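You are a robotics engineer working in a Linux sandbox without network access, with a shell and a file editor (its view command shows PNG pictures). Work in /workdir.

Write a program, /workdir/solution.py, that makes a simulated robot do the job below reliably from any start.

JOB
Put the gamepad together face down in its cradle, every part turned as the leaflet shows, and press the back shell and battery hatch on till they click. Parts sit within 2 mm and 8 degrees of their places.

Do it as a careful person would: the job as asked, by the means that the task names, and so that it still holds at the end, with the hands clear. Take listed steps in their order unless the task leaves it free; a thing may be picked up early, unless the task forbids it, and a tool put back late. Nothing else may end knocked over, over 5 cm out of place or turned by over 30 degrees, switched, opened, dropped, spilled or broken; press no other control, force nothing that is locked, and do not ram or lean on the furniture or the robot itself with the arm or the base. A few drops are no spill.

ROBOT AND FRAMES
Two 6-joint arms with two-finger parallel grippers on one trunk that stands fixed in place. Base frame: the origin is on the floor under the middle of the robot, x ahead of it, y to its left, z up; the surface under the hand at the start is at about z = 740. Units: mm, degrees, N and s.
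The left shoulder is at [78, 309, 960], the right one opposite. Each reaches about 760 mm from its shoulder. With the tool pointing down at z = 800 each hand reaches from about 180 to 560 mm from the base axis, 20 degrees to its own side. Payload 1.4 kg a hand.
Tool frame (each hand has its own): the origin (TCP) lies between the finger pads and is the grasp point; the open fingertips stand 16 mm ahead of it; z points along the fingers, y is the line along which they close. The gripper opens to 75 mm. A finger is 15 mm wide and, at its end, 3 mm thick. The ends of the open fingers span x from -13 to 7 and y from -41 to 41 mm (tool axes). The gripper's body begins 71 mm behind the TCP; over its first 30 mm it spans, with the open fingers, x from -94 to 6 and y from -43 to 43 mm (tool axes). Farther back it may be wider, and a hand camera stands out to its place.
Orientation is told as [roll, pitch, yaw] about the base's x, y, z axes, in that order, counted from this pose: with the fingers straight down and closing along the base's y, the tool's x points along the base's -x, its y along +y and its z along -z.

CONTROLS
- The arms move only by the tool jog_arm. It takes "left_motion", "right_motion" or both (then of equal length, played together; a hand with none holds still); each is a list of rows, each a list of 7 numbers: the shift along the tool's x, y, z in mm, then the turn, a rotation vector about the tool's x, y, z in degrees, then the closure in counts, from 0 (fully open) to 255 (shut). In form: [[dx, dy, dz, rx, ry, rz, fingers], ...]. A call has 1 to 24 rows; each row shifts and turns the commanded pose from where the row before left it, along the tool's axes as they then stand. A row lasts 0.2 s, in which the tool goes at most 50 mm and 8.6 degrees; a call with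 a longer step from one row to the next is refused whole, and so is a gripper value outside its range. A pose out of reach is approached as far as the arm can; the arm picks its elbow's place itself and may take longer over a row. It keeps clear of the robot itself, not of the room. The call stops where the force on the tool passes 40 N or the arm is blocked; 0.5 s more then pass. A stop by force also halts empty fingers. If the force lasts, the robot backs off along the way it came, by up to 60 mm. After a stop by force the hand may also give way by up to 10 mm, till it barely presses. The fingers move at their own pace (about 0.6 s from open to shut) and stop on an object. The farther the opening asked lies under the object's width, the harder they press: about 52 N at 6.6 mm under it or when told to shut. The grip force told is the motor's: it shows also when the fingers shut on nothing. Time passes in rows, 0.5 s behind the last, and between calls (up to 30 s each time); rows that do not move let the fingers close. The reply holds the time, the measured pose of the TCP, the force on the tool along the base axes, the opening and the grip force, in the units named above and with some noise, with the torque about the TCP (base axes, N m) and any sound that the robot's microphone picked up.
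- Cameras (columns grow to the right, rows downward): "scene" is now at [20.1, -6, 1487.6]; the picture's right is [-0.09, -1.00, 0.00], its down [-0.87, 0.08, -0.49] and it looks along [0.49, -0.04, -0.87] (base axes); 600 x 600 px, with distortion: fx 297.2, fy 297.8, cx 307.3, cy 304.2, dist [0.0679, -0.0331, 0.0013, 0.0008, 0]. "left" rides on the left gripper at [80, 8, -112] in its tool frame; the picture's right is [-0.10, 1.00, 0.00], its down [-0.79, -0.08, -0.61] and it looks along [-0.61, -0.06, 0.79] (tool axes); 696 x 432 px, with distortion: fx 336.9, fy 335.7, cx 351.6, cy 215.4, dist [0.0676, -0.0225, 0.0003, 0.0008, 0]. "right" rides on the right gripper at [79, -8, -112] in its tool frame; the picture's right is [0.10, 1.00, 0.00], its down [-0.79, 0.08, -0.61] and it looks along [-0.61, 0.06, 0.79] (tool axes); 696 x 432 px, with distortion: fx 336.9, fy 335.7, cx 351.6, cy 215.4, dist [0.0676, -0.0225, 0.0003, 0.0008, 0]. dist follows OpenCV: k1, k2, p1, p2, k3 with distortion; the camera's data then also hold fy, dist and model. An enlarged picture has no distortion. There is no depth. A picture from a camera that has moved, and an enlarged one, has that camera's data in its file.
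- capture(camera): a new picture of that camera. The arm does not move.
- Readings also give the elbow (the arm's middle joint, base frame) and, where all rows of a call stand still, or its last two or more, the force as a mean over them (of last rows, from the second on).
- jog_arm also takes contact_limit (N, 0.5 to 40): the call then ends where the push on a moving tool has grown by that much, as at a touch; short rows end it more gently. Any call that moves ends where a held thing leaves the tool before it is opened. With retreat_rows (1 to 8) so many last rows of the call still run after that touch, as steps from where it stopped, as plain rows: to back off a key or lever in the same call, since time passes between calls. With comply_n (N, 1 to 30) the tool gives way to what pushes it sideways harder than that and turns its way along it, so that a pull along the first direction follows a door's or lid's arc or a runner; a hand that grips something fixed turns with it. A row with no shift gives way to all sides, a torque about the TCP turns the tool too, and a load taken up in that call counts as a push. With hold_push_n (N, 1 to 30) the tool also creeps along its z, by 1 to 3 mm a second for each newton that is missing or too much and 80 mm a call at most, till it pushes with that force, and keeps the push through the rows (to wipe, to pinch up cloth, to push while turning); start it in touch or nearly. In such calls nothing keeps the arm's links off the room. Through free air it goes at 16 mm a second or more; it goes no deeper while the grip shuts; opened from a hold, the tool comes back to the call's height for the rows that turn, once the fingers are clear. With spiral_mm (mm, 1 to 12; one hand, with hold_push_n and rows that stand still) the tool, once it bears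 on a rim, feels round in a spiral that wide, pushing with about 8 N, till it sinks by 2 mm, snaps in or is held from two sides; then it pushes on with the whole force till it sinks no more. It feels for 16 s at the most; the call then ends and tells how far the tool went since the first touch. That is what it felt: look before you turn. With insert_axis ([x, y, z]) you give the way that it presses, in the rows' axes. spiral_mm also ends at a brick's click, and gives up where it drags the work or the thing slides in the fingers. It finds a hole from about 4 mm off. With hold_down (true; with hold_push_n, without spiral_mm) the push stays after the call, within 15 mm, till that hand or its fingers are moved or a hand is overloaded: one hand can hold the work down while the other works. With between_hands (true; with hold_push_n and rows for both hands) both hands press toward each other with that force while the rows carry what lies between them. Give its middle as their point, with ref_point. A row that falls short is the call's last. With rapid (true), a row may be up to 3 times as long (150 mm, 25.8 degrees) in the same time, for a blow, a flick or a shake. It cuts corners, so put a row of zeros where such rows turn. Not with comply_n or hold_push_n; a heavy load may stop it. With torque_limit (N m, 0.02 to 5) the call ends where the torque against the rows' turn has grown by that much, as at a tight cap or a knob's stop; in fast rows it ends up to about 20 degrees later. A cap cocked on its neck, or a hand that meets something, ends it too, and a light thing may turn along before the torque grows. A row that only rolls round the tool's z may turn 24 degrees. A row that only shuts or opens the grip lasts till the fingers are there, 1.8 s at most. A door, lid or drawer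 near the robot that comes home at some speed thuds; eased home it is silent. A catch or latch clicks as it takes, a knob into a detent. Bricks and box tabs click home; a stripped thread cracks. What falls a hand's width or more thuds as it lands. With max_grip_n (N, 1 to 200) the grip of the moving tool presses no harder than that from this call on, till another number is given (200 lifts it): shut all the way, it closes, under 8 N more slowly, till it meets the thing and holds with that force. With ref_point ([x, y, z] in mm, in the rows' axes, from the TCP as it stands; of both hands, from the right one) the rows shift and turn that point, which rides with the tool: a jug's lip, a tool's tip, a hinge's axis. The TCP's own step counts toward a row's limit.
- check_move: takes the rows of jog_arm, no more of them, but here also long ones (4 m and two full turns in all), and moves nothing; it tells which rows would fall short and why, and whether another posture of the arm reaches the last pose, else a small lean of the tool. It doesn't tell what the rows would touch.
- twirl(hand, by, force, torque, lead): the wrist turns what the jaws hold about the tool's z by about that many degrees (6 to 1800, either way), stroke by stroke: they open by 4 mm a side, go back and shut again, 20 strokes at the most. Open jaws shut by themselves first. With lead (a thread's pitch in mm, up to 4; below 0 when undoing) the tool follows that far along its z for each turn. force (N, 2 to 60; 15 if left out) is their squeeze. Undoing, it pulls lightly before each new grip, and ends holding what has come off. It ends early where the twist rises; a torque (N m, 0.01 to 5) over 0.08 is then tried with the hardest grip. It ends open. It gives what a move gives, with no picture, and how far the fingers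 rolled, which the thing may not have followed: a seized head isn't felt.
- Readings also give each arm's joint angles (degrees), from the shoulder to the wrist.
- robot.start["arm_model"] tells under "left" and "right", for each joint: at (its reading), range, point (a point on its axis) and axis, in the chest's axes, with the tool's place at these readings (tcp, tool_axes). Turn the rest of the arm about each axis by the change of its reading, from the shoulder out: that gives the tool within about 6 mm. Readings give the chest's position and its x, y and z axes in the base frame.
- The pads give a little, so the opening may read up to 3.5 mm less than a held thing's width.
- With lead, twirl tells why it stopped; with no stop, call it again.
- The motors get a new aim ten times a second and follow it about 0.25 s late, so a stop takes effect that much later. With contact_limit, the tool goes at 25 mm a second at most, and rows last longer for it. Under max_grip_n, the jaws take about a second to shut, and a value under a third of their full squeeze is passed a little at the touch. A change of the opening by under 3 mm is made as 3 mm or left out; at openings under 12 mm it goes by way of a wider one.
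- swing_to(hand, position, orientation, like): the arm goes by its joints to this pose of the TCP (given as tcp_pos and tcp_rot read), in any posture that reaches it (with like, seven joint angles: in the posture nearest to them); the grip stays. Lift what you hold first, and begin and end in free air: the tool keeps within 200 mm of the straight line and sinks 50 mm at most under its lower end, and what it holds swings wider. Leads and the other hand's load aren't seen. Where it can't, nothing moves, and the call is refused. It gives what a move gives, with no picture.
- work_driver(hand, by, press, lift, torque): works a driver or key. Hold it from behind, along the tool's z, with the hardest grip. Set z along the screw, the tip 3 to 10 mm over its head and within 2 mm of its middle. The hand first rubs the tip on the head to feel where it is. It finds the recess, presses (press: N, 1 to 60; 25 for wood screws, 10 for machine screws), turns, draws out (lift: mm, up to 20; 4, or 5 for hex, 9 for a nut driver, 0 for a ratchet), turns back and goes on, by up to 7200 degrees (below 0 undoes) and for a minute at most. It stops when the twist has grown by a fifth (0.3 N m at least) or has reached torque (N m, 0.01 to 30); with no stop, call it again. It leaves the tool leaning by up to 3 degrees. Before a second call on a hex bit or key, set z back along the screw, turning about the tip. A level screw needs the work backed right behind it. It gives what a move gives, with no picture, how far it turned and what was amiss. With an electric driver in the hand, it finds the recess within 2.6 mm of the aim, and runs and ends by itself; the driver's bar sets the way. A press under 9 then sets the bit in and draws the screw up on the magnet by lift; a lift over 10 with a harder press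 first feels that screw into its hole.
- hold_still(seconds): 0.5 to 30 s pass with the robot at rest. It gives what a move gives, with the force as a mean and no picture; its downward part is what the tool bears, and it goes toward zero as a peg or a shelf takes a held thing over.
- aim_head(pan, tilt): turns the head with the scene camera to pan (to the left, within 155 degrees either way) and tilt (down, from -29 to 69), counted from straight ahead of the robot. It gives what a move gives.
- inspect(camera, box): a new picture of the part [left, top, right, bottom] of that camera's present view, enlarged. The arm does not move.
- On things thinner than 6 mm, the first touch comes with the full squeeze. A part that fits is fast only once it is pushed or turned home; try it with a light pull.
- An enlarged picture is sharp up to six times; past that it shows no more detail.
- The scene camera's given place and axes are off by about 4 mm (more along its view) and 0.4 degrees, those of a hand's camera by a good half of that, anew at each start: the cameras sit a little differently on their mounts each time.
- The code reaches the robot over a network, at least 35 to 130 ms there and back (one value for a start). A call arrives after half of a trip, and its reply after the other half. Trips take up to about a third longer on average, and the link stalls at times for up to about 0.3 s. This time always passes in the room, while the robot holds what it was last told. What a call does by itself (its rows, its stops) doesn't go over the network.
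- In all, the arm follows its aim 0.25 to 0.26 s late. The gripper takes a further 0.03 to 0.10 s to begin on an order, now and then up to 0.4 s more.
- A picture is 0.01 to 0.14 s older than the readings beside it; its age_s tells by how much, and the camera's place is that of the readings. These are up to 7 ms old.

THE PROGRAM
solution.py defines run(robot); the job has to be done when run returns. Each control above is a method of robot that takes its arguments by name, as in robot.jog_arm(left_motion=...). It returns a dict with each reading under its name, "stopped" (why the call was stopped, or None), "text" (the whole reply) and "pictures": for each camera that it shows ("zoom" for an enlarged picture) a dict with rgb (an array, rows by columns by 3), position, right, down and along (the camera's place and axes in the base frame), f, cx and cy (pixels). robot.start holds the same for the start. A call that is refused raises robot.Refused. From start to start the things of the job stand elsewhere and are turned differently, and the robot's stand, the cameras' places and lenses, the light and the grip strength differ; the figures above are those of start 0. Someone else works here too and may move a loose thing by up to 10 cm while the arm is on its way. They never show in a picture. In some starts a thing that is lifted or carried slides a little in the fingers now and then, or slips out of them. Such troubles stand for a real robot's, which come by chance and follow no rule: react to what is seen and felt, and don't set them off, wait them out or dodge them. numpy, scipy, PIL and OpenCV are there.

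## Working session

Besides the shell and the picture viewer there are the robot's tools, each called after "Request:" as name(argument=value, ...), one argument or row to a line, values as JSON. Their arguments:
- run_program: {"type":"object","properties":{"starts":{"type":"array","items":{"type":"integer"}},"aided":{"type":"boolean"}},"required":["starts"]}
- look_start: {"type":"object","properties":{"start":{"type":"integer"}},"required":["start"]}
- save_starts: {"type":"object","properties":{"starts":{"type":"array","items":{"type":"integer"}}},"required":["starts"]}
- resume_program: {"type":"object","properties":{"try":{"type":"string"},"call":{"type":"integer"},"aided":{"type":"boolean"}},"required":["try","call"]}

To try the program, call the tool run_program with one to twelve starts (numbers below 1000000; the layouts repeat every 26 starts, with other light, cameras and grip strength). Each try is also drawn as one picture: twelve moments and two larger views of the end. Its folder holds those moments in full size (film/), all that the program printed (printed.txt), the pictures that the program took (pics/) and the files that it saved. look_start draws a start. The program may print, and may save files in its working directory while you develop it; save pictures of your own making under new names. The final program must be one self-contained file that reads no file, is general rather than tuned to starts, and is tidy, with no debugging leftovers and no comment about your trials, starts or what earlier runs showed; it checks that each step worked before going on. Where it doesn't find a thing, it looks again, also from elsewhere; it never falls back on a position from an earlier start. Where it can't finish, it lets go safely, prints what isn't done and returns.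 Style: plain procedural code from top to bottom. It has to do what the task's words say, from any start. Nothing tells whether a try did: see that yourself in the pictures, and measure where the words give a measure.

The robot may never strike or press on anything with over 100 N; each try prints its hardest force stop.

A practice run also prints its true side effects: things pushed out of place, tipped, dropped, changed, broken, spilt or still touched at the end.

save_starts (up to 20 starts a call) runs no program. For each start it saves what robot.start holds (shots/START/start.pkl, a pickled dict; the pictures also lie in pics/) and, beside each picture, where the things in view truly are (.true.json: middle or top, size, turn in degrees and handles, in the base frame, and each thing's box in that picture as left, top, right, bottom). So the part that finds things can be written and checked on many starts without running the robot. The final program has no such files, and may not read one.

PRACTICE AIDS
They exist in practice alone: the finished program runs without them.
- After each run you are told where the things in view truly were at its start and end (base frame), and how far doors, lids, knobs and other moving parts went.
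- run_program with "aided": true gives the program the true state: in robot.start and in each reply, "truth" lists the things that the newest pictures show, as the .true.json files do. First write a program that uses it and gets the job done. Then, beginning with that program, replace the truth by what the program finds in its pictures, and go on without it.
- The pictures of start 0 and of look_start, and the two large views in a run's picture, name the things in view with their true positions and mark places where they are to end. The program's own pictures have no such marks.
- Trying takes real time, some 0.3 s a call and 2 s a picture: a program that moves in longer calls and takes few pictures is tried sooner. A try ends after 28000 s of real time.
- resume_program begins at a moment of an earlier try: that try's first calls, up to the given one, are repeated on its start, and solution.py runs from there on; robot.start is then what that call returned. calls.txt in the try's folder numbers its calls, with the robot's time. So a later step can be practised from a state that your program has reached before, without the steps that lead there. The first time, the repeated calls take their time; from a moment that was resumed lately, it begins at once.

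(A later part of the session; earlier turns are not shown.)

```bash
cd /workdir; cat src/f_vision.py src/j_plan.py src/k_move.py src/m_run.py
```

```text
# ---------------------------------------------------------------- pictures and fitting

def project(view, points):
    local = (np.atleast_2d(points) - view['pose'][:3, 3]) @ view['pose'][:3, :3]
    return local[:, :2] / np.maximum(local[:, 2:], 1) * view['f'] + view['centre']


def rays(view, pixels):
    x = (np.atleast_2d(pixels) - view['centre']) / view['f']
    return np.c_[x, np.ones(len(x))] @ view['pose'][:3, :3].T


def on_level(view, pixels, z):
    d = rays(view, pixels)
    return view['pose'][:3, 3] + d * (z - view['pose'][2, 3]) / d[:, 2:]


def snap(robot, camera, points, margin=0):
    """An enlarged picture that holds these points with a margin in mm round them."""
    lens = STATION['lens', camera]
    pose = tool_pose(camera) @ ARMS[camera]['mount'] if camera in SIDE else STATION['head']
    local = carry(inv(pose), np.atleast_2d(points))
    x = local[:, :2] / np.maximum(local[:, 2:], 20)
    pixels = x * (1 + lens['dist'][0] * np.minimum((x ** 2).sum(1), 1))[:, None] * lens['f'] + [lens['cx'], lens['cy']]
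    size = lens['size']
    span = np.ptp(pixels, axis=0) + 2 * margin * lens['f'] / max(local[:, 2].mean(), 20)
    span = size * np.clip((span / size).max(), 1 / 6, 0.8)
    corner = np.clip((pixels.min(0) + pixels.max(0) - span) / 2, 0, size - span)
    picture = robot.inspect(camera=camera, box=[int(v) for v in np.r_[corner, corner + span]])['pictures']['zoom']
    view = dict(camera=camera, pose=told_camera(picture), f=picture['f'], size=size, blockers=[],
                centre=np.array([picture['cx'], picture['cy']]), rgb=np.asarray(picture['rgb']))
    if camera in SIDE:
        arm = ARMS[camera]
        track(camera, view['pose'] @ inv(arm['told_mount']))
        view.update(q=arm['q'], pose=tool_pose(camera) @ arm['mount'], opening=arm['opening'],
                    blockers=[(gripper(arm['opening']), tool_pose(camera))])
    return view


def smooth(view):
    if 'smooth' not in view:
        view['smooth'] = cv2.GaussianBlur(np.float32(view['rgb']), (0, 0), 0.9)
    return view['smooth']


def sample(image, pixels):
    pixels = np.float32(pixels).reshape(len(pixels), -1, 2)
    return cv2.remap(image, pixels, None, cv2.INTER_LINEAR, borderMode=cv2.BORDER_REPLICATE)


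def in_sight(model, T, view, points, others):
    """Which points of a model show in the picture."""
    pixels = project(view, carry(T, points))
    seen = ((pixels > 3) & (pixels < view['size'] - 4)).all(1)
    eye = view['pose'][:3, 3]
    for body, pose, shrink in [(model, T, 0.12)] + [(body, pose, -0.5) for body, pose in view['blockers'] + list(others)]:
        toward, aside = T[:3, 3] - eye, pose[:3, 3] - eye
        if seen.any() and norm(np.cross(toward / norm(toward), aside)) < 1.3 * (model['radius'] + body['radius']):
            back = inv(pose)
            seen[seen] = ~hidden(body, carry(back @ T, points[seen]), carry(back, eye), shrink)
    return seen


def edge_points(model, T, view, others=(), gap=6, most=500):
    """Points along the model's visible edges, and the edges' directions, in the model's frame."""
    eye, edges = carry(inv(T), view['pose'][:3, 3]), model['edges']
    sight = eye - edges[:, :3]
    first, second = (sight * edges[:, 6:9]).sum(1) > 0, (sight * edges[:, 9:12]).sum(1) > 0
    edges = edges[(first != second) | (first & (edges[:, 12] > 0.7 * (view['f'] > 5 * norm(eye))))]
    a, b = project(view, carry(T, edges[:, :3])), project(view, carry(T, edges[:, 3:6]))
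    inside = (np.maximum(a, b) > 0).all(1) & (np.minimum(a, b) < view['size']).all(1)
    edges, lengths = edges[inside], np.minimum(norm(a - b)[inside], 2000)
    ends = np.cumsum(lengths)
    gap = max(gap, lengths.sum() / most / 2)
    marks = np.arange(gap / 2, lengths.sum(), gap)
    k = np.searchsorted(ends, marks)
    edges, along = edges[k], edges[k, 3:6] - edges[k, :3]
    points = edges[:, 3:6] - along * ((ends[k] - marks) / lengths[k])[:, None]
    seen = in_sight(model, T, view, points, others)
    for i in np.nonzero(seen & (edges[:, 13] > 0))[0]:
        mouth = points[i] + (eye - points[i]) * edges[i, 13] / (eye[2] - points[i, 2])
        seen[i] = any(cv2.pointPolygonTest(hole, (mouth[0], mouth[1]), True) > 0.3 for hole in model['holes'])
    return points[seen], (along / norm(along)[:, None])[seen]


def edge_normals(view, points, directions):
    pixels = project(view, points)
    along = project(view, points + 0.1 * directions) - pixels
    return pixels, along[:, ::-1] * [1, -1] / (norm(along)[:, None] + 1e-9)


def find_edges(view, pixels, normals, reach):
    """Where the picture has edges across each point's normal, and how clear they are (0 to 1)."""
    steps = np.arange(-reach - 1, reach + 2)[None, :, None] * normals[:, None]
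    profile = sum(sample(smooth(view), (pixels + k * normals[:, ::-1] * [1, -1])[:, None] + steps) for k in (-2, 0, 2)) / 3
    slope = norm(profile[:, 2:] - profile[:, :-2]) / 2
    a, b, c = slope[:, :-2], slope[:, 1:-1], slope[:, 2:]
    peak = (b > a) & (b >= c)
    contrast = np.maximum(b - 0.4 * np.median(slope) - 0.2, 0) / (profile[:, 2:-2].mean(2) + 25)
    places = np.arange(1 - reach, reach) + peak * 0.5 * (a - c) / np.minimum(a - 2 * b + c, -1e-6)
    return places, peak * contrast / (contrast + 0.035)


def belief(*spreads, axes=np.eye(3), pivot=(0, 0, 0)):
    """Information matrix from the standard deviations along three axes and of the turns about them."""
    root = np.kron(np.eye(2), axes) / spreads
    root[3:, :3] = np.radians(np.cross(pivot, root[:3, :3].T)).T
    return root @ root.T


def fit(model, T, views, prior, others=(), reaches=(10, 5, 2.5), expected=None, gap=6):
    """Refine a pose on the pictures' edges. Gives the pose, the share of the model's edges that the
    pictures bear out, and the information matrix."""
    expected = T if expected is None else expected
    for reach in reaches:
        found = []
        for view in views:
            points, directions = edge_points(model, T, view, others, gap)
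            if len(points) > 5:
                pixels, normals = edge_normals(view, carry(T, points), directions @ T[:3, :3].T)
                found.append((view, points, pixels, normals, *find_edges(view, pixels, normals, int(reach) + 4)))
        if not found:
            return expected, 0, prior
        for step in (2, 2.5, 3.2, 4):
            information, pull, support = prior.copy(), -prior @ offset(T, expected), []
            for view, points, pixels, normals, places, clarity in found:
                world = carry(T, points)
                now, R = project(view, world), view['pose'][:3, :3]
                depth = (world - view['pose'][:3, 3]) @ R[:, 2]
                slope = np.c_[normals * view['f'], -((now - view['centre']) * normals).sum(1)] @ R.T / depth[:, None]
                J = np.c_[slope, np.radians(np.cross(world - T[:3, 3], slope))]
                grain = np.hypot(0.8, 0.08 * view['f'] / depth.mean())
                spread = max(reach / step, grain)
                misses = places - ((now - pixels) * normals).sum(1)[:, None]
                weights = clarity * np.exp(-0.5 * (misses / spread) ** 2)
                best = np.arange(len(points)), weights.argmax(1)
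                weight = weights[best] / (2 * spread ** 2 + (0.5 * view['f'] / depth) ** 2)
                information += J.T @ (J * weight[:, None])
                pull += J.T @ (weight * misses[best])
                support.append((clarity * np.exp(-0.5 * (misses / (1.6 * grain)) ** 2)).max(1))
            T = shifted(T, np.linalg.solve(information, pull))
    return T, np.concatenate(support).mean(), information


def edge_map(view, scale):
    """Edge direction (as a doubled angle) and clarity for each pixel of a reduced picture."""
    if ('edges', scale) not in view:
        image = cv2.resize(np.log(smooth(view) + 25), None, fx=1 / scale, fy=1 / scale, interpolation=cv2.INTER_AREA)
        gx, gy = cv2.Sobel(image, -1, 1, 0) / 8, cv2.Sobel(image, -1, 0, 1) / 8
        xx, yy, xy = (gx * gx).sum(2), (gy * gy).sum(2), (gx * gy).sum(2)
        size = np.sqrt(xx + yy) + 1e-6
        view['edges', scale] = np.dstack([xx - yy, 2 * xy]) / (size * (size + 0.08))[..., None]
    return view['edges', scale]


def slide(model, T, view, reach, others=(), scale=2):
    """Shift a pose across the picture, by up to `reach` mm, to where its edges match best."""
    points, directions = edge_points(model, T, view, others, gap=2 * scale, most=120)
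    if len(points) < 6:
        return T, 0
    eye = view['pose'][:3, 3]
    r = int(reach * view['f'] / norm(T[:3, 3] - eye) / scale) + 1
    field = cv2.copyMakeBorder(edge_map(view, scale), *[r + 2] * 4, cv2.BORDER_CONSTANT)
    pixels, normals = edge_normals(view, carry(T, points), directions @ T[:3, :3].T)
    doubled = np.c_[normals[:, 0] ** 2 - normals[:, 1] ** 2, 2 * normals[:, 0] * normals[:, 1]].astype(np.float32)
    corners = np.round((pixels + 0.5) / scale - 0.5).astype(int) + 2
    votes = sum(field[v:v + 2 * r + 1, u:u + 2 * r + 1] @ d for (u, v), d in zip(corners, doubled)) / len(points)
    v, u = np.unravel_index(votes.argmax(), votes.shape)
    middle = pixels.mean(0)
    a, b = rays(view, [middle, middle + scale * np.array([u - r, v - r])])
    R = rotation(np.degrees(np.cross(a, b)) / norm(a) / norm(b))
    return frame(R, eye - R @ eye) @ T, votes[v, u]


# ---------------------------------------------------------------- choosing grasps

HOVER, REGRASP = 30, 5
STAGING_AREAS = np.array([(390, 230), (370, 0), (390, -230)])
# A part may be put down leaning, to settle by itself.
TILTS = np.array([0, 5, -5, 10, -10, 15, -15, 20, -20, 30, -30, 45, -45, 60, -60])
TILT_COSTS = 0.3 * abs(TILTS) + 0.006 * TILTS ** 2


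def clearance_maps(heights):
    return heights, widened(heights, 2), widened(heights, 6)


def gap_for(width, spare):
    return np.clip(width + spare, 13, 75)


def slant(tools):
    """The angle between the vertical and the camera's sight of the fingertips."""
    return np.degrees(np.arccos(np.clip(-tools[..., 2, :3] @ SIGHT, -1, 1)))


def effort(hand, tools, openings, slack, drop, maps):
    """How unwelcome each tool pose is, and how far it must rise to clear its surroundings. It may rise by
    `slack` along the part, and by `drop` more if the part is let go that much early."""
    size, tools = tools.shape[:-2], tools.reshape(-1, 4, 4)
    openings, slack = (np.broadcast_to(values, size).ravel() for values in (openings, slack))
    costs, lifts = np.full(len(tools), np.inf), np.zeros(len(tools))
    k = np.nonzero(tools[:, 2, 2] < -0.55)[0]
    q = joints_for(hand, tools[k])
    room = np.minimum(leeway(q), leeway(joints_for(hand, raised(tools[k], HOVER + 4))))
    k, strain = k[room > 3], 5 * np.exp(-room[room > 3] / 10) + ((70 - q[room > 3, 2]).clip(0) / 20) ** 2
    lift = lift_needed(maps[2], tools[k], BODY_POINTS, openings[k]) + 3
    k, strain, lift = (values[lift < slack[k] + drop + 2] for values in (k, strain, lift))
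    lift = np.maximum(lift_needed(maps[0], tools[k], TIP_POINTS, openings[k]) + 0.6, lift.clip(0))
    crowding = np.clip(lift_needed(maps[1], tools[k], TIP_POINTS, openings[k]) + 0.6 - lift, 0, 5)
    lean, excess = np.degrees(np.arccos(np.clip(-tools[k, 2, 2], -1, 1))), lift - slack[k] - drop
    costs[k] = ((lean / 35) ** 2 + (slant(tools[k]) / 50) ** 2 + strain + 0.25 * crowding + 0.12 * lift +
                0.2 * (lift - slack[k]).clip(0) + np.where(excess > 2, np.inf, 3 * excess.clip(0)))
    lifts[k] = np.minimum(lift, slack[k] + drop + 0.7)
    for T in (T for other, T in TRIED if other == hand):
        costs += 4 * (norm(tools[:, :3, 3] - T[:3, 3]) < 20) * ((tools[:, :3, :3] * T[:3, :3]).sum((1, 2)) > 2.85)
    return costs.reshape(size), lifts.reshape(size)


def grasp_effort(hand, kind, poses, spare, drop, maps):
    """`effort` for each grasp of a part at a pose, or at each of several."""
    return effort(hand, poses[..., None, :, :] @ kind['grasps'], gap_for(kind['width'], spare), kind['slack'], drop, maps)


def held_effort(hand, poses, drop):
    """`effort` for the held part at each of these poses."""
    part = ARMS[hand]['held']
    tools = poses @ inv(part['in_hand'])
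    return effort(hand, tools, gap_for(part['width'], 3.5), 0, drop, clearance_maps(obstacle_map()))


def poor_view(tools):
    return ((slant(tools) - 50).clip(0) / 5) ** 2


def seat_effort(hand, kind, seat, maps):
    """The effort of seating a part that is held with each grasp, turned whichever way is allowed."""
    costs, lifts = grasp_effort(hand, kind, seat, 3.5, kind['drop'], maps)
    costs += poor_view(seat @ kind['grasps'])
    best = np.take_along_axis(kind['twins'], costs[kind['twins']].argmin(0)[None], 0)[0]
    return costs[best], lifts[best]


def staging_poses(part, heights):
    """For each way a part can lie, free places on the mat near each arm, between them and near the part."""
    kind = part['kind']
    spots = carry(STATION['cradle'], level(np.mgrid[-104:175:10, -335:340:10].reshape(2, -1).T, MAT - PLATE))
    uneven = widened(np.uint8(abs(heights - MAT) > 0.5), 3 if kind['model']['radius'] > 30 else 15)
    spots, poses = spots[height_at(uneven, spots) == 0], []
    for R in kind['lies']:
        skin = kind['skin'] @ R.T
        free = spots[height_at(uneven, spots[:, None] + skin[::1 if kind['model']['radius'] > 30 else 8]).max(1) == 0]
        if len(free):
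            nearest = {norm(free[:, :2] - area).argmin() for area in [*STAGING_AREAS, part['pose'][:2, 3]]}
            poses += [frame(R, free[k] - [0, 0, skin[:, 2].min()]) for k in nearest]
    if not poses:
        raise Failure('there is no free place on the mat')
    return np.array(poses)


def stopovers(part, seat):
    """Poses in which a part can be put down to be gripped anew, the effort from each of them to its seat,
    and for each hand and grasp the least effort by way of them."""
    kind, maps = part['kind'], clearance_maps(obstacle_map(part, False))
    poses = staging_poses(part, maps[0])
    direct = {hand: seat_effort(hand, kind, seat, maps)[0] for hand in SIDE}
    takes, puts = {}, {}
    for hand in SIDE:
        costs = grasp_effort(hand, kind, poses, 6, 0, maps)[0]
        takes[hand] = functools.reduce(np.minimum, (costs[:, twin] for twin in kind['twins']))
        leaning = [np.roll(takes[hand].reshape(len(poses), -1, 72), tilt // 5, 2) for tilt in TILTS]
        puts[hand] = (np.stack(leaning, -1) + TILT_COSTS).min(-1).reshape(len(poses), -1)
    onward = direct
    for _ in range(3):
        rests = REGRASP + np.min([(takes[hand] + kind['cost'] + onward[hand]).min(1) for hand in SIDE], 0)
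        detour = {hand: (puts[hand] + rests[:, None]).min(0) for hand in SIDE}
        onward = {hand: np.minimum(direct[hand], detour[hand]) for hand in SIDE}
    return poses, rests, detour


def plan(part, seat, inertia):
    """The best way to pick a part up: the hand, the tool's pose, the part's width there, and the effort of
    seating it then (None if it has to be gripped anew first). `inertia` favours the arms' present postures."""
    kind, options = part['kind'], []
    here, there = clearance_maps(obstacle_map(part)), clearance_maps(obstacle_map(part, False))
    tools, picks = part['pose'] @ kind['grasps'], {}
    for hand in SIDE:
        roomy, tight = (grasp_effort(hand, kind, part['pose'], spare, 0, here) for spare in (6, 3.5))
        costs, lifts = np.where(roomy[0] < tight[0] + 4, roomy, (tight[0] + 4, tight[1]))
        way = np.nan_to_num(abs(joints_for(hand, tools) - ARMS[hand]['q']).max(1))
        picks[hand] = costs + kind['cost'] + inertia * np.tanh(way / 40), lifts
        onward, higher = seat_effort(hand, kind, seat, there)
        options.append((picks[hand][0] + onward, np.maximum(lifts, np.minimum(higher, kind['slack'])), hand, True))
    if min(option[0].min() for option in options) > REGRASP + 4 + inertia:
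        detour = stopovers(part, seat)[2]
        options += [(picks[hand][0] + detour[hand], picks[hand][1], hand, False) for hand in SIDE]
    costs, lifts, hand, direct = min(options, key=lambda option: option[0].min())
    k = costs.argmin()
    if np.isinf(costs[k]):
        raise Failure(f'no grasp reaches the {part["name"]}')
    note('plan', part['name'], hand, direct, cost=costs[k], pick=picks[hand][0][k], lift=lifts[k], width=kind['width'][k], q=joints_for(hand, tools[k]), lean=np.degrees(np.arcsin(tools[k][2, :2])))
    return hand, raised(tools[k], lifts[k]), kind['width'][k], costs[k] - picks[hand][0][k] if direct else None


# ---------------------------------------------------------------- moving about

def clearance(hand, tools, heights):
    """How far the hand, with what it holds, would have to rise to be over the map."""
    arm, points = ARMS[hand], [BODY_POINTS, TIP_POINTS[::9]]
    if arm['held']:
        points.append(np.insert(carry(arm['held']['in_hand'], arm['held']['kind']['skin'][::3]), 3, 0, axis=1))
    return lift_needed(heights, tools, np.vstack(points), arm['opening'])


def overhead(hand, T, heights):
    """Joint angles from a pose straight up till it is over the map, as far as the arm reaches."""
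    lift = max(clearance(hand, T, heights)[0], 0)
    steps = [h for h in (6, *range(16, 200, 16)) if h < lift + 8] if lift else []
    poses = itertools.takewhile(lambda P: leeway(joints_for(hand, P)) > 1, (raised(T, h) for h in steps))
    return [exact_joints(hand, P) for P in poses]


def travel(robot, hand, goal, target=None):
    """Rise clear of everything, cross over and come straight down to a pose."""
    arm, heights = ARMS[hand], widened(obstacle_map(target), 20) + 10
    up = [arm['q']] + overhead(hand, tool_pose(hand), heights)
    down = overhead(hand, goal, heights)[::-1] + [exact_joints(hand, goal)]
    way = norm(offset(forward(hand, up[-1]), forward(hand, down[0]))[:3])
    across = up[-1] + (down[0] - up[-1]) * easing(max(way / 30, abs(up[-1] - down[0]).max() / 5.2))
    lifts = np.zeros(len(across))
    for _ in range(35):
        poses = [corrected(hand, q, arm['correction']) for q in across - np.outer(lifts, SHOULDER)]
        low = clearance(hand, poses, heights) > 3
        if not low.any():
            break
        lifts += low
    across[:, 1] -= np.minimum(np.maximum.accumulate(lifts), np.maximum.accumulate(lifts[::-1])[::-1])
    follow(robot, hand, up[1:] + list(across) + down, learn=True)


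def park(robot, hand):
    """Take a hand up and out to its side, clear of the other hand and of the head camera's view."""
    if abs(PARKED[hand] - ARMS[hand]['q']).max() > 5:
        travel(robot, hand, corrected(hand, PARKED[hand], ARMS[hand]['correction']))


def visit(robot, hand, goal, target=None):
    """Travel with the other hand out of the way."""
    park(robot, 'left' if hand == 'right' else 'right')
    travel(robot, hand, goal, target)
# ---------------------------------------------------------------- the job

def prepare(robot):
    """Find the front shell and calibrate both arms on it. If that fails, look again from another side."""
    for pan in (20, -20, 0):
        try:
            for hand in SIDE:
                swing(robot, hand, PARKED[hand])
            find_shell(robot)
            for hand in SIDE:
                calibrate(robot, hand)
                swing(robot, hand, PARKED[hand])
            return
        except Failure as trouble:
            note('TROUBLE', trouble)
            turn_head(robot, pan)
    raise Failure('the front shell was not seen clearly enough')


def withdraw(robot):
    """Lay down whatever is still held, and take the hands away."""
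    for hand in holding():
        with contextlib.suppress(Failure):
            put_down(robot, hand, STATION['shell'] @ dict(STEPS)[ARMS[hand]['held']['name']])
    for hand in SIDE if 'fixed' in STATION else []:
        with contextlib.suppress(Failure):
            park(robot, hand)


def run(robot):
    start_arms(robot)
    start_cameras(robot)
    try:
        prepare(robot)
        survey(robot, head_views(robot), KINDS)
        for layer in LAYERS:
            fit_layer(robot, layer)
    except Failure as trouble:
        print(f'Stopped: {trouble}. Not fitted: {", ".join(name for name, _ in pending(STEPS))}.')
    withdraw(robot)
```

```bash
cd /workdir; cat src/h_map.py src/e_parts.py
```

```text
# ---------------------------------------------------------------- height map of everything in the way

MAP_X, MAP_Y = np.arange(0, 1000), np.arange(-750, 750)
LOOSE, PLACED, MISTAKEN, TRIED, LOST = [], [], [], [], set()
CRADLE = shape([prism(OUTLINE, -3, 12)])
TRUNK = shape([prism(rectangle(100, 0, 130, 900), 880, 902)])


def mat_fixtures():
    """The mat with what is built onto it, in the cradle's frame: solid pieces, and the holes in them."""
    pieces = [prism(rectangle(33, 0, 299, 700), -20, -9), prism(rectangle(-38.5, 160, 110, 70, 5), -20, -1)]
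    pieces += [prism(rectangle(x, 240, 19, 26, 4), -20, -0.5) for x in (-28.5, -73.5)]
    pieces += [prism(rectangle(x + i, -150 + j, 3, 7), -20, -5.5)
               for x in (-23.5, 18.5) for i in (-7, 7) for j in (-17, 17)]
    pieces += [prism(circle(x, y, 5, 12), -20, 7)
               for x, y in ((-20, 87.6), (-20, -87.6), (-78, 62), (-78, -62), (-39, 0), (37, 0))]
    plinths = ((76.5, 155, -12, 28, 28), (76.5, 225, 8, 28, 28), (141.5, 195, -8, 18, 30), (126.5, -35, 4, 36, 112))
    pieces += [solid(carry(at(x, y, -10.5, yaw), block((0, 0, 0), (a, b, 17)))) for x, y, yaw, a, b in plinths]
    holes = [circle(x, y, 5.5, 12) for x, y in ((-78.5, 140), (-78.5, 180), (-38.5, 140), (-38.5, 180), (1.5, 180))]
    return pieces, holes + [rectangle(x, 240, 5.5, 12.5) for x in (-28.5, -73.5)]


FIXTURES = shape(mat_fixtures()[0] + [prism(rectangle(0, 0, 62, 150), -8, -0.7)])


def stamp(heights, pieces, T):
    """Raise a map to the top of convex pieces."""
    for piece in pieces:
        corners, planes = carry(T, piece['points'])[:, :2] - [MAP_X[0], MAP_Y[0]], piece['planes'] @ inv(T)
        rows, columns = (slice(max(int(a) - 1, 0), max(int(b) + 2, 0)) for a, b in zip(corners.min(0), corners.max(0)))
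        planes = np.float32(planes - [0, 0, 0, 0.4] * norm(planes[:, :2])[:, None])
        x, y = np.float32(MAP_X[rows, None, None]), np.float32(MAP_Y[columns, None])
        rising = planes[:, 2] > 1e-4
        z = -(x * planes[:, 0] + y * planes[:, 1] + planes[:, 3]) / np.where(rising, planes[:, 2], np.minimum(planes[:, 2], -1e-4))
        top, bottom = z[..., rising].min(-1), z[..., ~rising].max(-1)
        heights[rows, columns] = np.maximum(heights[rows, columns], np.where(top >= bottom, top, 0))


def fill(heights, outline, T, z):
    corners = carry(T, level(outline, 0))[:, 1::-1] - [MAP_Y[0], MAP_X[0]]
    cv2.fillPoly(heights, [np.int32(corners.round())], float(z))


def height_at(heights, points):
    rows = np.clip(points[..., 0] - (MAP_X[0] - 0.5), 0, len(MAP_X) - 1).astype(np.int32)
    columns = np.clip(points[..., 1] - (MAP_Y[0] - 0.5), 0, len(MAP_Y) - 1).astype(np.int32)
    return heights[rows, columns]


def map_station():
    """The maps of what does not move: 'floor' is what a part can lie on, 'lowest' the lowest floor close
    by, and 'fixed' adds what else is in the way."""
    cradle, (pieces, holes) = STATION['cradle'], mat_fixtures()
    floor = np.full((len(MAP_X), len(MAP_Y)), TABLE, np.float32)
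    stamp(floor, pieces, cradle)
    for hole in holes:
        fill(floor, hole, cradle, MAT)
    fill(floor, OUTLINE, cradle, PLATE)
    fixed, STATION['cradle area'] = floor.copy(), widened(np.uint8(floor > PLATE - 0.2), 4)
    for hole in SHELL['holes']:
        fill(floor, hole, cradle, PLATE - 7)
    cables, cloth, wall = rectangle(290, 520, 400, 315), rectangle(380, -480, 270, 200), rectangle(0, -800, 2000, 400)
    for outline, z in ((cables, 756), (cloth, 810), (wall, 1500)):
        fill(fixed, outline, cradle, z)
    fixed[MAP_X < 170] = 920
    STATION.update(floor=floor, lowest=-widened(-floor, 5), fixed=fixed)


def widened(heights, radius):
    return cv2.dilate(heights, cv2.getStructuringElement(cv2.MORPH_ELLIPSE if radius < 5 else cv2.MORPH_RECT,
                                                         (2 * radius + 1,) * 2))


def obstacle_map(target=None, present=True):
    """All obstacles, with or without a target. The leaflet leans back behind the mat and the target."""
    heights, others = STATION['fixed'].copy(), np.zeros_like(STATION['fixed'])
    stamp(heights, SHELL['solids'], STATION['shell'])
    for part in PLACED:
        stamp(heights, part['kind']['model']['solids'], STATION['shell'] @ part['pose'])
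    for part in LOOSE:
        if present or part is not target:
            stamp(heights if part is target else others, part['kind']['model']['solids'], part['pose'])
    foot = STATION['cradle'][0, 3] + 238
    if target:
        foot = max(foot, carry(target['pose'], target['kind']['skin'])[:, 0].max() + 8)
    leaflet = np.float32(np.minimum(TABLE + 3 * (MAP_X - foot), 1030))
    return np.maximum(np.maximum(heights, widened(others, 1)), leaflet[:, None])


def lift_needed(heights, tools, points, opening=0):
    """How far each tool pose has to rise for these points of it to be over the map."""
    tools, opening = np.float32(tools).reshape(-1, 4, 4), np.float32(opening).reshape(-1, 1)
    axes = np.concatenate([tools[:, :3, :3], tools[:, :3, 1:2] * opening[..., None] / 2], 2)[..., :points.shape[1]]
    lifts = []
    for k in range(0, len(tools), 1000):
        world = np.float32(points) @ axes[k:k + 1000].transpose(0, 2, 1) + tools[k:k + 1000, None, :3, 3]
        lifts.append((height_at(heights, world) - world[..., 2]).max(1))
    return np.concatenate(lifts) if lifts else np.zeros(0)


# ---------------------------------------------------------------- the parts

# Each part's frame has the front shell's axes when the part is in its place.
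COLOURS = dict(mat=(70, 110, 95), yellow=(200, 173, 38), green=(52, 110, 55), red=(156, 50, 45), purple=(90, 62, 123),
               white=(195, 197, 180), grey=(118, 123, 121), black=(52, 55, 53), pink=(180, 134, 144),
               blue=(130, 168, 190), slate=(52, 55, 57), board=(30, 73, 48), navy=(36, 46, 70), gold=(122, 102, 42),
               ochre=(160, 133, 32), label=(86, 88, 84))
BAY, BACK_TOP = -2, 12.4


def button(colour):
    return shape([solid(lathe(0, 0, [(3.47, -7.05), (5.2, -5), (5.2, 1)]), colour),
                  solid(lathe(0, 0, [(6.6, 0), (6.6, 6.45), (6.05, 7)]), colour)])


def menu_button():
    return shape([solid(block((0, 0, -1.55), (4.9, 11.9, 9.1), 1.28), 'grey'),
                  solid(block((0, 0, 3.4), (8.95, 14.97, 6.8), 0.7), 'grey')])


def direction_pad(disc_drawn=True):
    arms = [solid(block((0, 0, -2), size, 1.29), 'black') for size in ((25.8, 8.65, 10), (8.65, 25.8, 10))]
    return shape(arms + [solid(lathe(0, 0, [(15.47, 0), (15.47, 6.4), (14.85, 7)]), 'black', disc_drawn)])


def shoulder_button():
    return shape([prism(rectangle(-2, 0, 8.04, 26, 0.87), -6.48, 6.48, 'black'),
                  solid(block((3.9, 0, 0), (3.8, 25.7, 12.7), 1.6), 'black')],
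                 [ring(-3, 0, 2.04, 6.48), ring(-3, 0, 2.04, -6.48, -1)])


def contact_pad(outline, colour, holes, dots, radius):
    return shape([prism(outline, -2.5, 2.5, colour)], [ring(x, y, radius, 2.5) for x, y in dots] +
                 [ring(x, y, 2.11, 2.5 * up, up) for x, y in holes for up in (1, -1)])


def motor():
    weight, disc = block((-13.26, 0, 2.4), (5.44, 12, 6.65), 2.44), lathe(0, 0, [(7, 8), (7, 9.35)], 20)
    return shape([solid(block((0, 0, 0), (18.1, 18.04, 15.9), 2.7), 'black'), solid(weight, 'gold'),
                  solid(disc @ spin(1, 90).T, 'label'), prism(rectangle(0, 0, 12.04, 12.04), 7, 8, 'label')])


def circuit_board():
    board = prism(rectangle(0, 0, 50, 128, 3.3), -1.6, 0, 'board')
    board['edges'] = board['edges'][board['edges'][:, [2, 5]].min(1) == 0]
    tops = ((-21.95, 0, 6, 23.8, 3.7, 'white'), (20.85, 0, 7, 17.7, 3.2, None), (0, 0, 13.9, 13.9, 1.55, 'black'),
            (3, -35, 13.95, 18, 1.9, None))
    return shape([board] + [prism(rectangle(*top[:4]), -0.5, *top[4:]) for top in tops],
                 [ring(-20.5, y, 2.38, 0) for y in (30, -30)])


def wall(length, thickness, bottom, eaves, ridge):
    """The corners of a gabled wall that runs along y."""
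    profile = [(side * x, z) for side in (1, -1) for x, z in ((thickness / 2, bottom), (thickness / 2, eaves), (0.1, ridge))]
    return np.array([(x, end * length / 2, z) for x, z in profile for end in (1, -1)])


def back_shell():
    rings = [level(inset(OUTLINE, step), z) for step, z in ((0.15, 0), (0.15, 9.2), (1, 11.2), (2.3, BACK_TOP))]
    x, y = OUTLINE.T
    solids = [solid(np.vstack([r[some] for r in rings]), 'slate', drawn=False)
              for some in (x > -33.5, (y > 37) & (x < 5), (y < -37) & (x < 5))]
    solids.append(solid(carry(at(BAY), wall(51.2, 2.7, BACK_TOP, 19, 19.6))))
    lines = [loft(rings)]
    for side in (1, -1):
        solids += [solid(carry(at(BAY + side * 17.6), wall(53, 2.1, BACK_TOP, 19.4, 20.5))),
                   solid(carry(at(BAY, side * 26.6, 0, 90), wall(37.3, 2.1, BACK_TOP, 19.4, 20.5)))]
        lines += [line(level(cross(BAY + side * 8.9, -side * 18.35, 3.62, 0.97), BACK_TOP + 0.15)),
                  line(level(rectangle(BAY + side * 8.9, side * 18.35, 1.94, 7.24), BACK_TOP + 0.15))]
    return shape(solids, lines)


def cell():
    profiles = (([(6.3, -24.46), (7.08, -23.7), (7.08, 9.44)], 'navy'), ([(2.7, 23), (2.7, 25.25)], None),
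                ([(7.08, 9.44), (7.08, 23.7), (6.3, 24.46)], 'ochre'))
    return shape([solid(lathe(0, 0, profile) @ spin(0, -90).T, colour) for profile, colour in profiles])


def hatch():
    body = np.vstack([level(rectangle(0, 0, 41.9 - bevel, 59.9 - bevel), z) for bevel, z in ((0, -8.4), (0, 7.95), (0.9, 8.4))])
    return shape([solid(body, 'slate')], [line(level(rectangle(0, y, 20, 1.36), 8.6)) for y in (-6, -2, 2, 6)])


def turns(axis, count):
    return spin(axis, np.arange(count) * 360 / count)


def distinct(rotations, symmetries):
    """Leave out the rotations after which a symmetric part looks the same."""
    kept = {}
    for R in np.reshape(rotations, (-1, 3, 3)):
        kept.setdefault(min(tuple(same.round(2).ravel()) for same in R @ symmetries), R)
    return np.array(list(kept.values()))


def grip(centre, axes, width, slack=2.5, cost=0):
    """Ways to pinch a part: where, along which axis, how wide it is there, how much higher the pinch
    may lie, and how unwelcome it is."""
    return [np.r_[centre, axis, width, slack, cost] for axis in axes]


def kind(model, colour, grips, symmetries, rests, entry, drop, lever, force=12, proud=0, crown=None):
    """entry: height over its place at which the part meets its guides; drop: from how high it may be
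    let go; lever: distance of the guides from its middle; rests: the axes on which it can stand."""
    grips = np.array(grips)
    closing = grips[:, 3:6]
    across = np.cross(closing, [0.36, 0.48, 0.8])
    across = np.where(abs(closing[:, 2:]) < 0.5, np.cross(closing, [0, 0, 1]), across)
    across /= norm(across)[:, None]
    R = np.stack([across, closing, np.cross(across, closing)], -1)[:, None] @ turns(1, 72)
    standing = dict(zip(('+z', '-z', '+y', '-y', '+x', '-x'), [*spin(0, [0, 180, 90, -90]), *spin(1, [-90, 90])]))
    lies = distinct([turns(2, 24) @ standing[up] for up in rests.split()], symmetries)
    tumbled = distinct([turns(2, 24) @ spin(0, tilt) @ R for tilt in (45, 90, 135) for R in turns(2, 8)], symmetries)
    spacing = max(2, model['radius'] / 9)
    skin = [(*surface(piece, spacing), piece['colour']) for piece in model['solids']]
    grasps = frame(R, grips[:, None, :3] - R @ PINCH).reshape(-1, 4, 4)
    weights = np.array([10, 10, 10, 1])
    tree = cKDTree((grasps * weights).reshape(-1, 16))
    twins = np.array([tree.query((S @ grasps * weights).reshape(-1, 16))[1] for S in frame(symmetries)])
    width, slack, cost = np.repeat(grips[:, 6:], 72, axis=0).T
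    return dict(model=model, colour=colour, grasps=grasps, twins=twins, width=width, slack=slack, cost=cost,
                symmetries=frame(symmetries), lies=lies, tumbled=tumbled, entry=entry, drop=drop, lever=lever,
                force=force, proud=proud, crown=crown, skin=np.vstack([s[0] for s in skin]), normals=np.vstack([s[1] for s in skin]),
                tints=np.vstack([np.tile(COLOURS.get(s[2], (0, 0, 0)), (len(s[0]), 1)) for s in skin]))


def catalogue():
    x, y, z = ([axis, -axis] for axis in np.eye(3))
    round_, one, all_ways = turns(2, 24)[:, 0], turns(2, 1), '+z -z +y -y +x -x'
    corners, dots = list(itertools.product((15, -15), repeat=2)), [(13, 0), (-13, 0), (0, 13), (0, -13)]
    large = contact_pad(rectangle(0, 0, 40, 40, 7), 'pink', corners, dots, 3.2)
    small = contact_pad(rectangle(0, 0, 29, 42, 4), 'blue', [(8.5, 16), (8.5, -16)],
                        [(7.5, 0), (-7.5, 11), (-7.5, -11)], 2.8)
    board_grips = sum((grip((0, k, 0.3), x, 50, 1, abs(k) / 20) for k in (0, 20, -20)), [])
    kinds = {
        'back shell': kind(back_shell(), 'slate', grip((BAY, 0, 17), x, 37.3, 1.5) + grip((BAY, 0, 17), y, 55.3, 1.5),
                           one, '+z', 3, 0, 70, 30, 2, (BAY - 8.9, 0, BACK_TOP)),
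        'circuit board': kind(circuit_board(), 'board', board_grips + grip((-22, 0, 3), y, 23.8, 2, 1.5),
                              one, '+z', 6.5, 2, 35, 20),
        'hatch': kind(hatch(), 'slate', grip((0, 0, 3), x, 41.9, 3) + grip((0, 0, 3), y, 59.9, 3),
                      turns(2, 2), '+z', 8, 0, 30, 20, 2, (0, 0, 8.6)),
        'large pad': kind(large, 'pink', grip((0, 0, 0), x + y, 40, 2), turns(2, 4), '+z -z', 5, 1.5, 21, 8),
        'small pad': kind(small, 'blue', grip((0, 0, 0), x, 29, 2) + grip((0, 0, 0), y, 42, 2),
                          one, '+z -z', 5, 1.5, 18, 8),
        'cell': kind(cell(), 'navy', grip((0, 0, 0), turns(1, 24)[:, 0], 14.2, 1.5) + grip((0, 0.4, 0), y, 49.7, 3, 0.5),
                     turns(1, 24), '+z +y', 7.5, 4, 20),
        'direction pad': kind(direction_pad(), 'black', grip((0, 0, 3.5), round_, 31), turns(2, 4), '+z -z', 7.1, 3, 13),
        'shoulder button': kind(shoulder_button(), 'black', grip((0, 0, 0), x, 11.8, 5) + grip((-1, 0, 0), y, 26, 5),
                                turns(0, 2), all_ways, 10, 4, 10),
        'motor': kind(motor(), 'black', grip((0, 0, 1), y, 18, 4) + grip((0, 0, 0), z, 16, 4) +
                      grip((-3.2, 0, 2), x, 25.7, 2, 3), one, '+z -z +y -y -x', 4, 1.5, 9),
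        'menu button': kind(menu_button(), 'grey', grip((0, 0, 3.4), x, 9) + grip((0, 0, 3.4), y, 15) +
                            grip((0, 0, 0.35), z, 12.9, 1.5, 2), turns(2, 2), all_ways, 6.1, 2.5, 6)}
    for colour in ('yellow', 'green', 'red', 'purple', 'white'):
        kinds[colour + ' button'] = kind(button(colour), colour, grip((0, 0, 3.5), round_, 13.2) + grip((0, 0, 0), z, 14, 1, 3),
                                         turns(2, 24), '+z -z +y', 7, 3, 0)
    # The direction pad's cross shows under its disc only in a slanting view.
    pad = kinds['direction pad']
    pad['cost'] = pad['cost'] + 20 * np.maximum(abs(pad['grasps'][:, 2, :3] @ SIGHT) - 0.62, 0)
    return kinds


KINDS, CROSS = catalogue(), direction_pad(disc_drawn=False)

# The parts and their places in the leaflet's order. Each layer is checked before the next one covers it.
LAYERS = [[('yellow button', at(13, 46)), ('green button', at(0, 59)), ('red button', at(0, 33)),
           ('purple button', at(-13, 46)), ('menu button', at(-6, 11)), ('menu button', at(-6, -11)),
           ('white button', at(9, 0)), ('direction pad', at(0, -46)),
           ('shoulder button', at(30.5, 41, 6.5)), ('shoulder button', at(30.5, -41, 6.5))],
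          [('large pad', at(0, 46, 9.5)), ('large pad', at(0, -46, 9.5)), ('small pad', at(1.5, 0, 9.5)),
           ('motor', at(-43, 63, 8)), ('motor', at(-43, -63, 8))],
          [('circuit board', at(-4, 0, 13.6))],
          [('back shell', at(0, 0, 9))],
          [('cell', at(BAY + 8.9, 0.4, 9 + BACK_TOP + 7.1, 180)), ('cell', at(BAY - 8.9, -0.4, 9 + BACK_TOP + 7.1))],
          [('hatch', at(BAY, 0, 9 + BACK_TOP + 8.4))]]
STEPS = sum(LAYERS, [])
```

```bash
cd /workdir; cat src/g_station.py; grep -n "told_mount" src/*.py
```

```text
# ---------------------------------------------------------------- work station and calibration

TABLE, MAT, PLATE = 740, 750, 759
STATION = {}
PARKED = {hand: inverse(hand, tool([250, 35 + 405 * side, 1000], 10 * side, 10)) for hand, side in SIDE.items()}


def easing(rows):
    """Shares of a way that begins and ends slowly, without its two ends."""
    share = np.linspace(0, 1, int(rows) + 4)[1:-1, None]
    return share ** 2 * (3 - 2 * share)


def swing(robot, hand, goal):
    """Go straight to joint angles, high over the table."""
    q = ARMS[hand]['q']
    follow(robot, hand, list(q + (goal - q) * easing(abs(goal - q).max() / 5.2)) + [goal], learn=True)


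def start_cameras(robot):
    STATION['head'] = told_camera(robot.start['pictures']['scene'])
    for camera, picture in robot.start['pictures'].items():
        STATION['lens', camera] = dict(picture, rgb=None, size=np.array(picture['rgb'].shape[1::-1]))


def turn_head(robot, pan):
    robot.aim_head(pan=pan, tilt=60)
    STATION['head'] = told_camera(robot.capture(camera='scene')['pictures']['scene'])


def find_shell(robot):
    """The front shell is the largest pale thing on the green mat."""
    view = snap(robot, 'scene', level(rectangle(450, 0, 500, 1000), MAT))
    r, g, b = np.moveaxis(smooth(view), 2, 0)
    green = cv2.morphologyEx(np.uint8((g > 1.15 * r + 2) & (b > r) & (b < 1.1 * g)), cv2.MORPH_OPEN, np.ones((3, 3)))
    if not green.any():
        raise Failure('the mat was not found')
    outline = max(cv2.findContours(green, cv2.RETR_EXTERNAL, cv2.CHAIN_APPROX_SIMPLE)[0], key=cv2.contourArea)
    mat = cv2.fillPoly(np.zeros_like(green), [cv2.convexHull(outline)], 1) > 0
    pale = mat & (r > 0.85 * g) & (g > 1.1 * np.median(g[mat]))
    if not pale.any():
        raise Failure('the mat is empty')
    _, _, stats, centres = cv2.connectedComponentsWithStats(np.uint8(pale))
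    middle = on_level(view, centres[1 + stats[1:, cv2.CC_STAT_AREA].argmax()], PLATE)[0]
    overview, view = view, snap(robot, 'scene', middle, 125)
    tries = [slide(SHELL, at(*middle, yaw) @ at(x=14), view, 20) for yaw in range(-20, 21, 4)]
    T = max(tries, key=lambda t: t[1])[0]
    T = at(*on_level(view, project(view, T[:3, 3]), PLATE)[0], rotvec(T[:3, :3])[2])
    prior = belief(5, 5, 0.01, 0.01, 0.01, 3)
    T, _, _ = fit(SHELL_HOLES, T, [view], prior, reaches=(6, 3))
    T, support, _ = fit(SHELL, T, [view], prior, reaches=(2.5, 2))
    note('shell', support, T)
    if support < 0.3:
        raise Failure('the front shell was not found')
    STATION['cradle'] = STATION['shell'] = T
    balance(overview)
    map_station()


def viewpoint(point, yaw, pitch, range_, rise=20):
    """The tool pose from which the hand's camera sees a point `rise` degrees over its axis."""
    T = tool([0, 0, 0], yaw, pitch)
    angle = np.radians(37.6 - rise)
    T[:3, 3] = point - carry(T, [80 - range_ * np.sin(angle), 0, range_ * np.cos(angle) - 112])
    return T


def locate_shell(view, guess, doubt):
    """The empty shell's pose in a picture, from a guess that may be `doubt` mm off."""
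    prior = belief(doubt, doubt, doubt, *[doubt / 3] * 3)
    sight = guess[:3, 3] - view['pose'][:3, 3]
    turns = np.arange(-6, 7, 3) if doubt > 6 else [0]
    starts = [slide(SHELL, shifted(guess, np.r_[0, 0, 0, turn * sight / norm(sight)]), view, 3 * doubt) for turn in turns]
    best = guess, 0, prior
    for T, _ in sorted(starts, key=lambda s: -s[1])[:2]:
        T, _, _ = fit(SHELL_HOLES, T, [view], prior, reaches=(10, 6, 3))
        best = max(best, fit(SHELL, T, [view], prior, reaches=(4, 2.5)), key=lambda f: f[1])
    return best


def solve_correction(hand, sightings):
    """The arm's correction that best explains where its camera saw the shell."""
    arm = ARMS[hand]

    def misfit(correction):
        errors = [weight @ offset(corrected(hand, q, correction) @ arm['mount'] @ seen, STATION['cradle'])
                  for q, seen, weight in sightings]
        return np.r_[np.ravel(errors), (correction - USUAL_CORRECTION) / CORRECTION_SPREAD]

    result = least_squares(misfit, arm['correction'], loss='soft_l1', f_scale=2, x_scale=CORRECTION_SPREAD, max_nfev=20)
    arm['correction'] = result.x
    return result.fun[:6 * len(sightings)].reshape(-1, 6)


def measure_mount(robot, hand):
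    """Learn how the camera sits on the hand from a picture of the fingers. Tells whether that worked."""
    arm = ARMS[hand]
    set_fingers(robot, hand, 45, rows=3)
    view = snap(robot, hand, carry(tool_pose(hand), [0, 0, 0]), 22)
    set_fingers(robot, hand, 75)
    view.update(pose=arm['mount'], blockers=[])
    model, prior = gripper(view['opening']), belief(2.5, 2.5, 2.5, 0.2, 0.2, 0.2)
    T, _ = slide(model, at(), view, 8)
    T, support, _ = fit(model, at(*T[:3, 3]), [view], prior, reaches=(14, 8, 4, 2.5), expected=at())
    note('mount', hand, view=view, support=support, T=T)
    if support > 0.4:
        arm['mount'] = inv(T) @ arm['mount']
    return support > 0.4


def sighting(view, T, information):
    spread = inv(information) + inv(belief(0.4, 0.4, 0.4, 0.1, 0.1, 0.1))
    return view['q'], inv(view['pose']) @ T, np.linalg.cholesky(inv(spread)).T


def calibrate(robot, hand):
    """Look at the shell from several sides to learn how the arm's readings are off."""
    arm, views, sightings, mounted = ARMS[hand], [], [], False
    middle = carry(STATION['cradle'], [-15, 0, 0])
    bearing = np.degrees(np.arctan2(middle[1] - 300 * SIDE[hand], middle[0] - 60))
    for yaw, pitch, roll, range_ in ((0, 10, 0, 260), (45, 0, 0, 240), (80, 15, 0, 220), (30, 25, -20, 230),
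                                     (0, 35, 0, 250), (-30, 25, 20, 230), (-80, 15, 0, 220), (-45, 0, 0, 240),
                                     (0, 20, 0, 220)):
        for ease in np.linspace(0, 1, 11):
            T = viewpoint(middle, bearing + yaw * (1 - ease), pitch + (30 - pitch) * ease, range_, 15)
            pivot = at(*middle, bearing + yaw * (1 - ease))
            T = pivot @ frame(spin(0, roll)) @ inv(pivot) @ T
            if leeway(joints_for(hand, T)) > 6:
                break
        else:
            continue
        swing(robot, hand, exact_joints(hand, T))
        mounted = mounted or measure_mount(robot, hand)
        view = snap(robot, hand, carry(STATION['cradle'], level(OUTLINE, 5)), 25 if len(sightings) < 2 else 5)
        T, support, information = locate_shell(view, STATION['cradle'], (12, 7, 4)[min(len(sightings), 2)])
        note('calibration', hand, view=view, items=[(SHELL, T)], support=support, off=offset(T, STATION['cradle']))
        views.append(view)
        if support > 0.4:
            sightings.append(sighting(view, T, information))
            solve_correction(hand, sightings)
    sightings = []
    for view in views:
        T = corrected(hand, view['q'], arm['correction'])
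        view.update(pose=T @ arm['mount'], blockers=[(gripper(view['opening']), T)])
        T, support, information = locate_shell(view, STATION['cradle'], 2)
        note('again', hand, view=view, support=support, off=offset(T, STATION['cradle']))
        if support > 0.45:
            sightings.append(sighting(view, T, information))
    if len(sightings) < 5 or not mounted:
        raise Failure('the shell was not seen well enough to calibrate the arm')
    errors = solve_correction(hand, sightings)
    note('calibrated', hand, correction=arm['correction'], rms=errors.std(0))
    balance(views[0])


src/b_arm.py:108:                          told_mount=inv(T) @ told_camera(robot.start['pictures'][hand]))
src/b_arm.py:109:        ARMS[hand]['mount'] = ARMS[hand]['told_mount']
src/f_vision.py:34:        track(camera, view['pose'] @ inv(arm['told_mount']))
```

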